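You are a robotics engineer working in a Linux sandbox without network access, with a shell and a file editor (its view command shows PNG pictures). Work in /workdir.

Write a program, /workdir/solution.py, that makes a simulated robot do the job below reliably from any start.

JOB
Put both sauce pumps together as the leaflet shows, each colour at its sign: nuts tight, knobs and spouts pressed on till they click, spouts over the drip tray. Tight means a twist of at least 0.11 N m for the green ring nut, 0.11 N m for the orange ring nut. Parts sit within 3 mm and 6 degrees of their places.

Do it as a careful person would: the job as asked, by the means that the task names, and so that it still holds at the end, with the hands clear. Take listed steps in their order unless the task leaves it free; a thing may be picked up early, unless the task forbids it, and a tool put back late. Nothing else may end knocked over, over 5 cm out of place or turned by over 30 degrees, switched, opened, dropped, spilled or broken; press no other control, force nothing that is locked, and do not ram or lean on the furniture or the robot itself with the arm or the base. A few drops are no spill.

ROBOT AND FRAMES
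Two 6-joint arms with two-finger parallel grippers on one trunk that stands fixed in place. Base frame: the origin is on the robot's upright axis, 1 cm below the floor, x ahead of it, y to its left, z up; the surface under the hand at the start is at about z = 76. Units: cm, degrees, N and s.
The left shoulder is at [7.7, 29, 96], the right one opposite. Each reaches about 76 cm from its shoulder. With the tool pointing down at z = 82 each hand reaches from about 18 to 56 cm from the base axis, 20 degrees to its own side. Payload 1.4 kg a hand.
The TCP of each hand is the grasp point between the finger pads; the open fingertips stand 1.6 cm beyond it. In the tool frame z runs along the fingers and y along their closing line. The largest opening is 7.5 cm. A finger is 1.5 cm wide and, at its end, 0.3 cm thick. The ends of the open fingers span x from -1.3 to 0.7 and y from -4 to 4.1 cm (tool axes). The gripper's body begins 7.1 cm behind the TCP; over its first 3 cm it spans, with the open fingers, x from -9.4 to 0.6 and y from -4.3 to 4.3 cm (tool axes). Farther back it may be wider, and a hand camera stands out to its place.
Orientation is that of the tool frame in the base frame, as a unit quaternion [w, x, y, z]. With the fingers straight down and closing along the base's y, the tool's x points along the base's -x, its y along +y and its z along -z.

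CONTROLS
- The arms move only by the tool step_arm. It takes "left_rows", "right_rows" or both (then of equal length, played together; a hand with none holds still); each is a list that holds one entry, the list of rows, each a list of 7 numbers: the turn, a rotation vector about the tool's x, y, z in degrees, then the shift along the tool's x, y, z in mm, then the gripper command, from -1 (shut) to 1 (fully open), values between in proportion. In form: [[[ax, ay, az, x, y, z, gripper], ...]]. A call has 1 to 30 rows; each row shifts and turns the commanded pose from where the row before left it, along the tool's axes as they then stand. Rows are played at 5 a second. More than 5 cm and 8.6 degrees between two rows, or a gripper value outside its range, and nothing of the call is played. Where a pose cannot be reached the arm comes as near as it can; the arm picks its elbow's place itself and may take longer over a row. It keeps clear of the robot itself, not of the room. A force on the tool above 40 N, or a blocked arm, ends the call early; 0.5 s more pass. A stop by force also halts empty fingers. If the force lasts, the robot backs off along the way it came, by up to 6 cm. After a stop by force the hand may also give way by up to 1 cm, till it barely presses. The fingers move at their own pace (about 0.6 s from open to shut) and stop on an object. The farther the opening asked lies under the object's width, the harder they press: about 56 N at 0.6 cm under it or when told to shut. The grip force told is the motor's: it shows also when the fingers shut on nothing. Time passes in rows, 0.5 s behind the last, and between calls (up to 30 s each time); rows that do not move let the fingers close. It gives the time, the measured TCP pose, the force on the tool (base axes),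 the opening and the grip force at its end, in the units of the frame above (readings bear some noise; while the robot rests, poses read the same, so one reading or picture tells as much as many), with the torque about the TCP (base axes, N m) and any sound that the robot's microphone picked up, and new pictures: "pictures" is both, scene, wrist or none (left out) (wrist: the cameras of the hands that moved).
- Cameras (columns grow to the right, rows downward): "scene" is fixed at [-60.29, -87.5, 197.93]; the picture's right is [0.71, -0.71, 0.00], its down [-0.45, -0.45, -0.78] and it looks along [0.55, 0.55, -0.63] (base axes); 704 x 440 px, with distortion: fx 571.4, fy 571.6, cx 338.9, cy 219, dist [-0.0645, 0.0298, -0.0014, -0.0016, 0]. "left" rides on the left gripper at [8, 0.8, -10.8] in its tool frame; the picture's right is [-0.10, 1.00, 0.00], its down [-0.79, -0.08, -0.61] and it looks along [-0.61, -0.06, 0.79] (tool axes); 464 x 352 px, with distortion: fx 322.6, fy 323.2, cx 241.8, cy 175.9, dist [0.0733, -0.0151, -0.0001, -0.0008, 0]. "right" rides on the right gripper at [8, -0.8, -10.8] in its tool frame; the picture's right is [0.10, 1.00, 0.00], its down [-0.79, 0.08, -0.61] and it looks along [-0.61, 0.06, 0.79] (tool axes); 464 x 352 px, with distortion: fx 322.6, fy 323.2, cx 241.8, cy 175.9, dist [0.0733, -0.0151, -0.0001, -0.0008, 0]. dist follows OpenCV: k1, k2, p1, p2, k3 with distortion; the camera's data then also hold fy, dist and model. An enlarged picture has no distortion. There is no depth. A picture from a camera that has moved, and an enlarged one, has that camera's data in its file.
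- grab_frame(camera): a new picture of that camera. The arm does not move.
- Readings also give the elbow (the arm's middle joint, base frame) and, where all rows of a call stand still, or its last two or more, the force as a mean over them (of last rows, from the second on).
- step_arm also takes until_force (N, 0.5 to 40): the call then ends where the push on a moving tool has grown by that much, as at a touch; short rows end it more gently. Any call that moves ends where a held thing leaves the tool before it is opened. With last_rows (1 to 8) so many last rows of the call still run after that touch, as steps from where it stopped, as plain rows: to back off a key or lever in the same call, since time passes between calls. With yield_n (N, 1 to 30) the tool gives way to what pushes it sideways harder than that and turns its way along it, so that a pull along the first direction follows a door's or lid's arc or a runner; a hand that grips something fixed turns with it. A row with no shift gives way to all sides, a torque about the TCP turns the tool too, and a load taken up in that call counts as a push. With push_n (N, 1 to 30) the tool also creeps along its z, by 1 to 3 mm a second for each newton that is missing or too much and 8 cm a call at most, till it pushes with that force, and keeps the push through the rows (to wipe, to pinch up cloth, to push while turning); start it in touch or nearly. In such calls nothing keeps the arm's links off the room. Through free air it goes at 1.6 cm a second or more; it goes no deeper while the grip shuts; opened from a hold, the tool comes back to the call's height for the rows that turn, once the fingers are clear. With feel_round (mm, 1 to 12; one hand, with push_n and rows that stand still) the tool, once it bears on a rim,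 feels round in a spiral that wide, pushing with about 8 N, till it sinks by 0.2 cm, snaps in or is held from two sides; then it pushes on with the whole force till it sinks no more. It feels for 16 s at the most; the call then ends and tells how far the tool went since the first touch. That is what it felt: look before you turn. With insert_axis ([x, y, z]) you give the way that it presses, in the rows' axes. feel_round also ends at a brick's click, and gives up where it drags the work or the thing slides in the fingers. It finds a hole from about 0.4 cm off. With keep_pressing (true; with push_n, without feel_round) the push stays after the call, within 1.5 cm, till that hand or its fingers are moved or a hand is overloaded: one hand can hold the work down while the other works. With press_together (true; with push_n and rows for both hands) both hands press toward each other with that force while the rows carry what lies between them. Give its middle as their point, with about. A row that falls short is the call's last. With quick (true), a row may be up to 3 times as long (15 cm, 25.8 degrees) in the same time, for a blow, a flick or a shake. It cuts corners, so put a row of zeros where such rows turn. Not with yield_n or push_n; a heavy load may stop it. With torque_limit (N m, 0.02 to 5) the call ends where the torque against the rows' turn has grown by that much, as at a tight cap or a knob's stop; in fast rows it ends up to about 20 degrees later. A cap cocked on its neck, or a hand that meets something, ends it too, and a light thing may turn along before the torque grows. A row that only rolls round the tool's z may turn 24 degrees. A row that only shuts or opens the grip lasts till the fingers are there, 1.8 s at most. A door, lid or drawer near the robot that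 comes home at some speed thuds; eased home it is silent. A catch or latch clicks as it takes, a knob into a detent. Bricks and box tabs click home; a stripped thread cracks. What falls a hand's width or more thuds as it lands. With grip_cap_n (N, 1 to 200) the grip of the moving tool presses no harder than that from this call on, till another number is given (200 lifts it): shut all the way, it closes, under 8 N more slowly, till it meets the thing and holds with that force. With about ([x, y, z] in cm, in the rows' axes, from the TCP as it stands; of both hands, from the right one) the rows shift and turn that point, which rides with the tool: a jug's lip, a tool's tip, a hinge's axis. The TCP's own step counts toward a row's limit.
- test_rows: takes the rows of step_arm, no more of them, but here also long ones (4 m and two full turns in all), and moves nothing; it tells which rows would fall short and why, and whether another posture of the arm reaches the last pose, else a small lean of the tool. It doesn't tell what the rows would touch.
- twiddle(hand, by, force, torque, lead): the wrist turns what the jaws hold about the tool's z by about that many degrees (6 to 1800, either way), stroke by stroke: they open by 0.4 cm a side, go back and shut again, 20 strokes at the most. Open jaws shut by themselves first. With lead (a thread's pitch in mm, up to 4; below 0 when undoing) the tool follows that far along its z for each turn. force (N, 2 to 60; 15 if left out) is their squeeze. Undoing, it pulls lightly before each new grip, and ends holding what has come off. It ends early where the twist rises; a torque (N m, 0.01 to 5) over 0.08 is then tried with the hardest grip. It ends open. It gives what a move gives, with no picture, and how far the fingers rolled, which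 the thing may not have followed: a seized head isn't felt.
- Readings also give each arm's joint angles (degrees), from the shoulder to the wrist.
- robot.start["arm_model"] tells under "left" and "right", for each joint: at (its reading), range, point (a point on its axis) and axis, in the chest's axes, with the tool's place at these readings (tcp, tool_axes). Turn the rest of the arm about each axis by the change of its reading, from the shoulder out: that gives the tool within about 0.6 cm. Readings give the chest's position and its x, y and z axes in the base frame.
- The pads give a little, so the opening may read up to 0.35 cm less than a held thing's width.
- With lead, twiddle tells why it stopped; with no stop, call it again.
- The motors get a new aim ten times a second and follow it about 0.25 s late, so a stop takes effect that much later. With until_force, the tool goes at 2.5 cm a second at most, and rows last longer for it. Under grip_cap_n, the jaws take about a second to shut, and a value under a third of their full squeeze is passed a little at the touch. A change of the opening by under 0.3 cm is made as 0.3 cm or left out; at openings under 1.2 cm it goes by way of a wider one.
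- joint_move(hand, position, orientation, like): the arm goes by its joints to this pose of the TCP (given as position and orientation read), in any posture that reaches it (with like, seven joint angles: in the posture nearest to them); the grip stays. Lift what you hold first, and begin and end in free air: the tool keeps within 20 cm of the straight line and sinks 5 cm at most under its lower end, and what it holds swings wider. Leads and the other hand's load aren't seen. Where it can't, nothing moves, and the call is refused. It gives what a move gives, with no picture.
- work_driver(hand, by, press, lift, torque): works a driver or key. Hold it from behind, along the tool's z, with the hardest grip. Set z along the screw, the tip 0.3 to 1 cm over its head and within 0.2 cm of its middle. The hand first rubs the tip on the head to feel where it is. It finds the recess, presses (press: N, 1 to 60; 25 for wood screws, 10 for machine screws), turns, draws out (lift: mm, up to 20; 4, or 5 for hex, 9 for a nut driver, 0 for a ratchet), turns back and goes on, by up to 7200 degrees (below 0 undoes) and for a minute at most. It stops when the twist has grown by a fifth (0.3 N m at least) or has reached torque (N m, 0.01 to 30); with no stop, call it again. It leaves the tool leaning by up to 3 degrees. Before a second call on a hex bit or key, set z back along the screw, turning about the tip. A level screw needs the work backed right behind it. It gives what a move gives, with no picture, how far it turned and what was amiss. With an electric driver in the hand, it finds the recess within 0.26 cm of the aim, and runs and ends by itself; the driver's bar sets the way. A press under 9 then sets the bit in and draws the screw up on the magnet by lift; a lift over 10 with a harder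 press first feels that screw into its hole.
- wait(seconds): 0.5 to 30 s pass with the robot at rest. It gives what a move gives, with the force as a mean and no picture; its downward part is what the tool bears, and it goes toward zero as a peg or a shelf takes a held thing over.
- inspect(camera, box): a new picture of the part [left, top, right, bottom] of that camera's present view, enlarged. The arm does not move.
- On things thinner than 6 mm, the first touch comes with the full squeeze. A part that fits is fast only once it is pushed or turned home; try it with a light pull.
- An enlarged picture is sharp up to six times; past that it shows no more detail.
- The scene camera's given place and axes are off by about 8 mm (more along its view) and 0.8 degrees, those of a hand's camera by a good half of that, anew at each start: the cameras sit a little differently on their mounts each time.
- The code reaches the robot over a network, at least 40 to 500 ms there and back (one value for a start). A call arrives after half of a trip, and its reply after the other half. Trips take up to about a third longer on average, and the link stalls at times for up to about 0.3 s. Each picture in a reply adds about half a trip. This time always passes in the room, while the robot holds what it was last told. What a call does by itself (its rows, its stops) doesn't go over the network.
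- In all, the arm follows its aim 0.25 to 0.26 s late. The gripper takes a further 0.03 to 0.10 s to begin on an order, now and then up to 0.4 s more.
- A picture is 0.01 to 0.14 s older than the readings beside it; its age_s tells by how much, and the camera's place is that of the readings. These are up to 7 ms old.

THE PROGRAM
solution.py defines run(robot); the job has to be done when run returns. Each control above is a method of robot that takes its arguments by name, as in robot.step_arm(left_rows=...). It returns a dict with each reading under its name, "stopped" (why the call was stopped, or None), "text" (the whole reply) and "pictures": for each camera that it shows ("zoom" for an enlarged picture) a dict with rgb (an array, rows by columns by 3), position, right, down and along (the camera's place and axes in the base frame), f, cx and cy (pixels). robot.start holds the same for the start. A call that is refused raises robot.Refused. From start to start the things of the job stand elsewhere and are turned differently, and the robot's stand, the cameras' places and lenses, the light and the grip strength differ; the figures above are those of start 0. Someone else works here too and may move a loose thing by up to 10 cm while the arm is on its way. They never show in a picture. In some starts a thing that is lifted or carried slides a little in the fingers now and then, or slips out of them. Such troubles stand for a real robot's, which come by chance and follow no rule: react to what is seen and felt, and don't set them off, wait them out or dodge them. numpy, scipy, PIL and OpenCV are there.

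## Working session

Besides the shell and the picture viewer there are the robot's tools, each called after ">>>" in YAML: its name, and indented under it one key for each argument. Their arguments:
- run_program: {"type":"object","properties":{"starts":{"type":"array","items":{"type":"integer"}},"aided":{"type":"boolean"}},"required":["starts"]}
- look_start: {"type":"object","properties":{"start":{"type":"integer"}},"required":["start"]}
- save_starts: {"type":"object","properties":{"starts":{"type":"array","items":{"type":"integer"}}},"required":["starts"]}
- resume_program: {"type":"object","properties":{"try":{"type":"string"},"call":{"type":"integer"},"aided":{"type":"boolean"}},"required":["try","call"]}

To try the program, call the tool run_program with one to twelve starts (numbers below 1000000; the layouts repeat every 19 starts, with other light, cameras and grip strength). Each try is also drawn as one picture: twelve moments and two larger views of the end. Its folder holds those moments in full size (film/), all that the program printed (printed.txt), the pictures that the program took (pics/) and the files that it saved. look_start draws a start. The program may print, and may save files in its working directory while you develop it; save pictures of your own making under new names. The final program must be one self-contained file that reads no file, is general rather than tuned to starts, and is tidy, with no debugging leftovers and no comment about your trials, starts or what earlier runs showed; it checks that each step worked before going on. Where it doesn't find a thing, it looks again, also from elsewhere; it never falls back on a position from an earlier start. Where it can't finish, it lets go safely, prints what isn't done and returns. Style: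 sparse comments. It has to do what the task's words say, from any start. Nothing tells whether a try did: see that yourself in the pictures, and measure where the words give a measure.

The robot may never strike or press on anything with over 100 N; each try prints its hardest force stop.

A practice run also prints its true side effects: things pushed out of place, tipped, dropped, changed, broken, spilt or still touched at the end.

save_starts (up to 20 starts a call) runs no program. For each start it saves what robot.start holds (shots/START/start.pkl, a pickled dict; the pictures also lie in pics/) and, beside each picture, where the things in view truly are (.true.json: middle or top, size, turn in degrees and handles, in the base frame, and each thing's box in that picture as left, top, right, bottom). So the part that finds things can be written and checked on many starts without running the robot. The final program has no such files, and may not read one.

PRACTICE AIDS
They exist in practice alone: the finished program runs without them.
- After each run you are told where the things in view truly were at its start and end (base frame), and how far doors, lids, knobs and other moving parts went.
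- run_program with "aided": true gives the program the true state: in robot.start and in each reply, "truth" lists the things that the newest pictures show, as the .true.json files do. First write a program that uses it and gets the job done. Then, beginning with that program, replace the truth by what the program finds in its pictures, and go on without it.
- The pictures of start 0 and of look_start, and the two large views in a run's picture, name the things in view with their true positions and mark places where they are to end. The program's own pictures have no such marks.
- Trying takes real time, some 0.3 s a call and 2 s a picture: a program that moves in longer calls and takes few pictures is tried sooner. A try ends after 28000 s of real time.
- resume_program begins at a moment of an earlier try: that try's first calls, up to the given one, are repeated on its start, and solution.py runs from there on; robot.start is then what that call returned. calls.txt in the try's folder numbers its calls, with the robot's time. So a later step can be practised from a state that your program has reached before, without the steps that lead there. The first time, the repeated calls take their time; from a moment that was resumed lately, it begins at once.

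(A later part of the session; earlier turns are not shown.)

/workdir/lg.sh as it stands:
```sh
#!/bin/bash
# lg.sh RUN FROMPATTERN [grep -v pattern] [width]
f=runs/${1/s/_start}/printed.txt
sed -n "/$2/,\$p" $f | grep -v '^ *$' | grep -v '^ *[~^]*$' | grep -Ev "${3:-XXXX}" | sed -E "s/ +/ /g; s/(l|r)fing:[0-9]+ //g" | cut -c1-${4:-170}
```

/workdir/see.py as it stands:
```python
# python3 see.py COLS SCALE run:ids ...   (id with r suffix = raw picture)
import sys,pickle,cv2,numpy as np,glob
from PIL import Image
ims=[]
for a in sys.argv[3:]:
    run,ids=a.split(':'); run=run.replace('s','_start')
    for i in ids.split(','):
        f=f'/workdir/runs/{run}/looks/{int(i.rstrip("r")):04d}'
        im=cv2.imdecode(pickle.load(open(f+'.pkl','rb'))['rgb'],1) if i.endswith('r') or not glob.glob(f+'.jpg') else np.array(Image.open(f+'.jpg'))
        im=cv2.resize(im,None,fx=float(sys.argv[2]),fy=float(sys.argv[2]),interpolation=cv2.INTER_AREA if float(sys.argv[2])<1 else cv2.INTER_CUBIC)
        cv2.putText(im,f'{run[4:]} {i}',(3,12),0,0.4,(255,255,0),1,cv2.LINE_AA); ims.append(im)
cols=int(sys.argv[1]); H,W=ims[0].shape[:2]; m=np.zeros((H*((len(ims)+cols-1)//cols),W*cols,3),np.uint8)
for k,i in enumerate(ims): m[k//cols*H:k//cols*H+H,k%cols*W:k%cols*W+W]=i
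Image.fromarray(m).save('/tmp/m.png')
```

```bash
cd /workdir && python3 see.py 3 1.0 026s6:537,546,570,594,710,720; ./lg.sh 026s6 '== orange nut' 'look|travel|twist|grip\[.*5\.2' 100 | sed -n '/stroke/,/== green collar/p' | sed -E 's/ M \[.*//; s/right//' | tr '\n' ';' | cut -c1-2200; echo; grep -A1 'heard: snap' runs/026_start6/printed.txt | grep bear | sed -E 's/ +/ /g' | cut -c1-100
```

```text
 stroke[657] [ 78 -78]; move[661]  err [-0.27 0.08 0.28] F [2.5 1.8 0.7]; grip[662]  (0, 24) width 3.93 F [0.9 0.8 0.5] grip 23.8; check_grip[662] rise 0.89; move[667]  err [ 0.19 -0.25 -0.01] F [-4.1 -2.6 -0.5]; move[671]  err [0.57 0.19 0. ] F [2. 0.7 0. ]; grip[672]  (0, 24) width 3.93 F [-0.5 0.1 0.6] grip 24.2; check_grip[672] rise 0.79; move[677]  err [-0.18 -0.25 0.2 ] F [-4.3 -2. -0.5]; move[681]  err [-0.22 -0.4 0.09] F [ 1.7 1. -0.1]; grip[682]  (0, 24) width 3.87 F [-0.9 -0.2 1.1] grip 24.0; check_grip[682] rise 0.62; move[687]  err [0.06 0.18 0.18] F [-2.7 -1.4 -0.3]; move[691]  err [ 0.03 0.05 -0.04] F [ 0. -1. -0.1]; grip[692]  (0, 24) width 3.87 F [-3. -1.4 -1. ] grip 24.0; check_grip[692] rise 0.51; move[697]  err [-0.01 -0.22 0.15] F [-2.7 -0.6 0.4]; move[701]  err [-0.04 0.02 -0.69] F [5.5 1.3 1.3]; grip[702]  (0, 24) width 3.84 F [0.8 0.1 0.2] grip 24.4; check_grip[702] rise 0.40; move[707]  err [ 0. -0.01 0.17] F [-3.3 -1.2 -0.7]; move[711]  err [ 0.25 -0.27 0. ] F [ 2. -0.4 0.1]; grip[712]  (0, 24) width 3.84 F [ 0. -1.1 1.2] grip 24.2; check_grip[712] rise 0.27; move[717]  err [-0.13 0.26 0.08] F [-2.2 -1.2 0.4]; move[721]  err [-0.12 0.09 -0. ] F [-4.2 -0.9 -0.5]; grip[722]  (0, 24) width 3.84 F [1.2 0. 0.3] grip 24.8; check_grip[722] rise 0.17; move[749]  err [ 0.14 -0.2 0.02] F [ 2.2 -0.2 -0.4]; move[753]  err [-0.2 -0.03 -0.57] F [-3.6 -1.3 -0.6]; grip[754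]  (0, 24) width 3.84 F [-0.6 0.8 -0.4] grip 24.6; check_grip[754] rise 0.03; move[760]  err [ 0.03 -0.13 0.12] F [-1.1 -0.9 0.5]; check_grip[760] rise 0.03; grip[761]  (5.15,) width 5.13 F [-1.7 -0.5 -0.1] grip 0.0; move[762]  err [-0. 0.02 0.57] F [-3.1 -1.6 -2.3]; check_seat[764] orange nut [ 0.03 -0.01 0.05] yaw 0.0 tilt 0.2;== green collar @call 764 t=1631 real=2674;

 bear[851] (22,) d [-0.13 0.03 -0.94] F [-1.5 -0.1 19.4] M [0.01 0.04 0.01]
 bear[890] (22,) d [-0.12 0.06 -0.67] F [ 0.9 -0.2 20.3] M [0.03 0.11 0.02]
 bear[930] (22,) d [-0.33 -0. -0.61] F [ 0.6 1. 18. ] M [ 0.04 0.2 -0.04]
 bear[968] (18,) d [-0.16 0.03 -0.37] F [-0.2 0.7 18.1] M [-0.19 -0.13 0.01]
```

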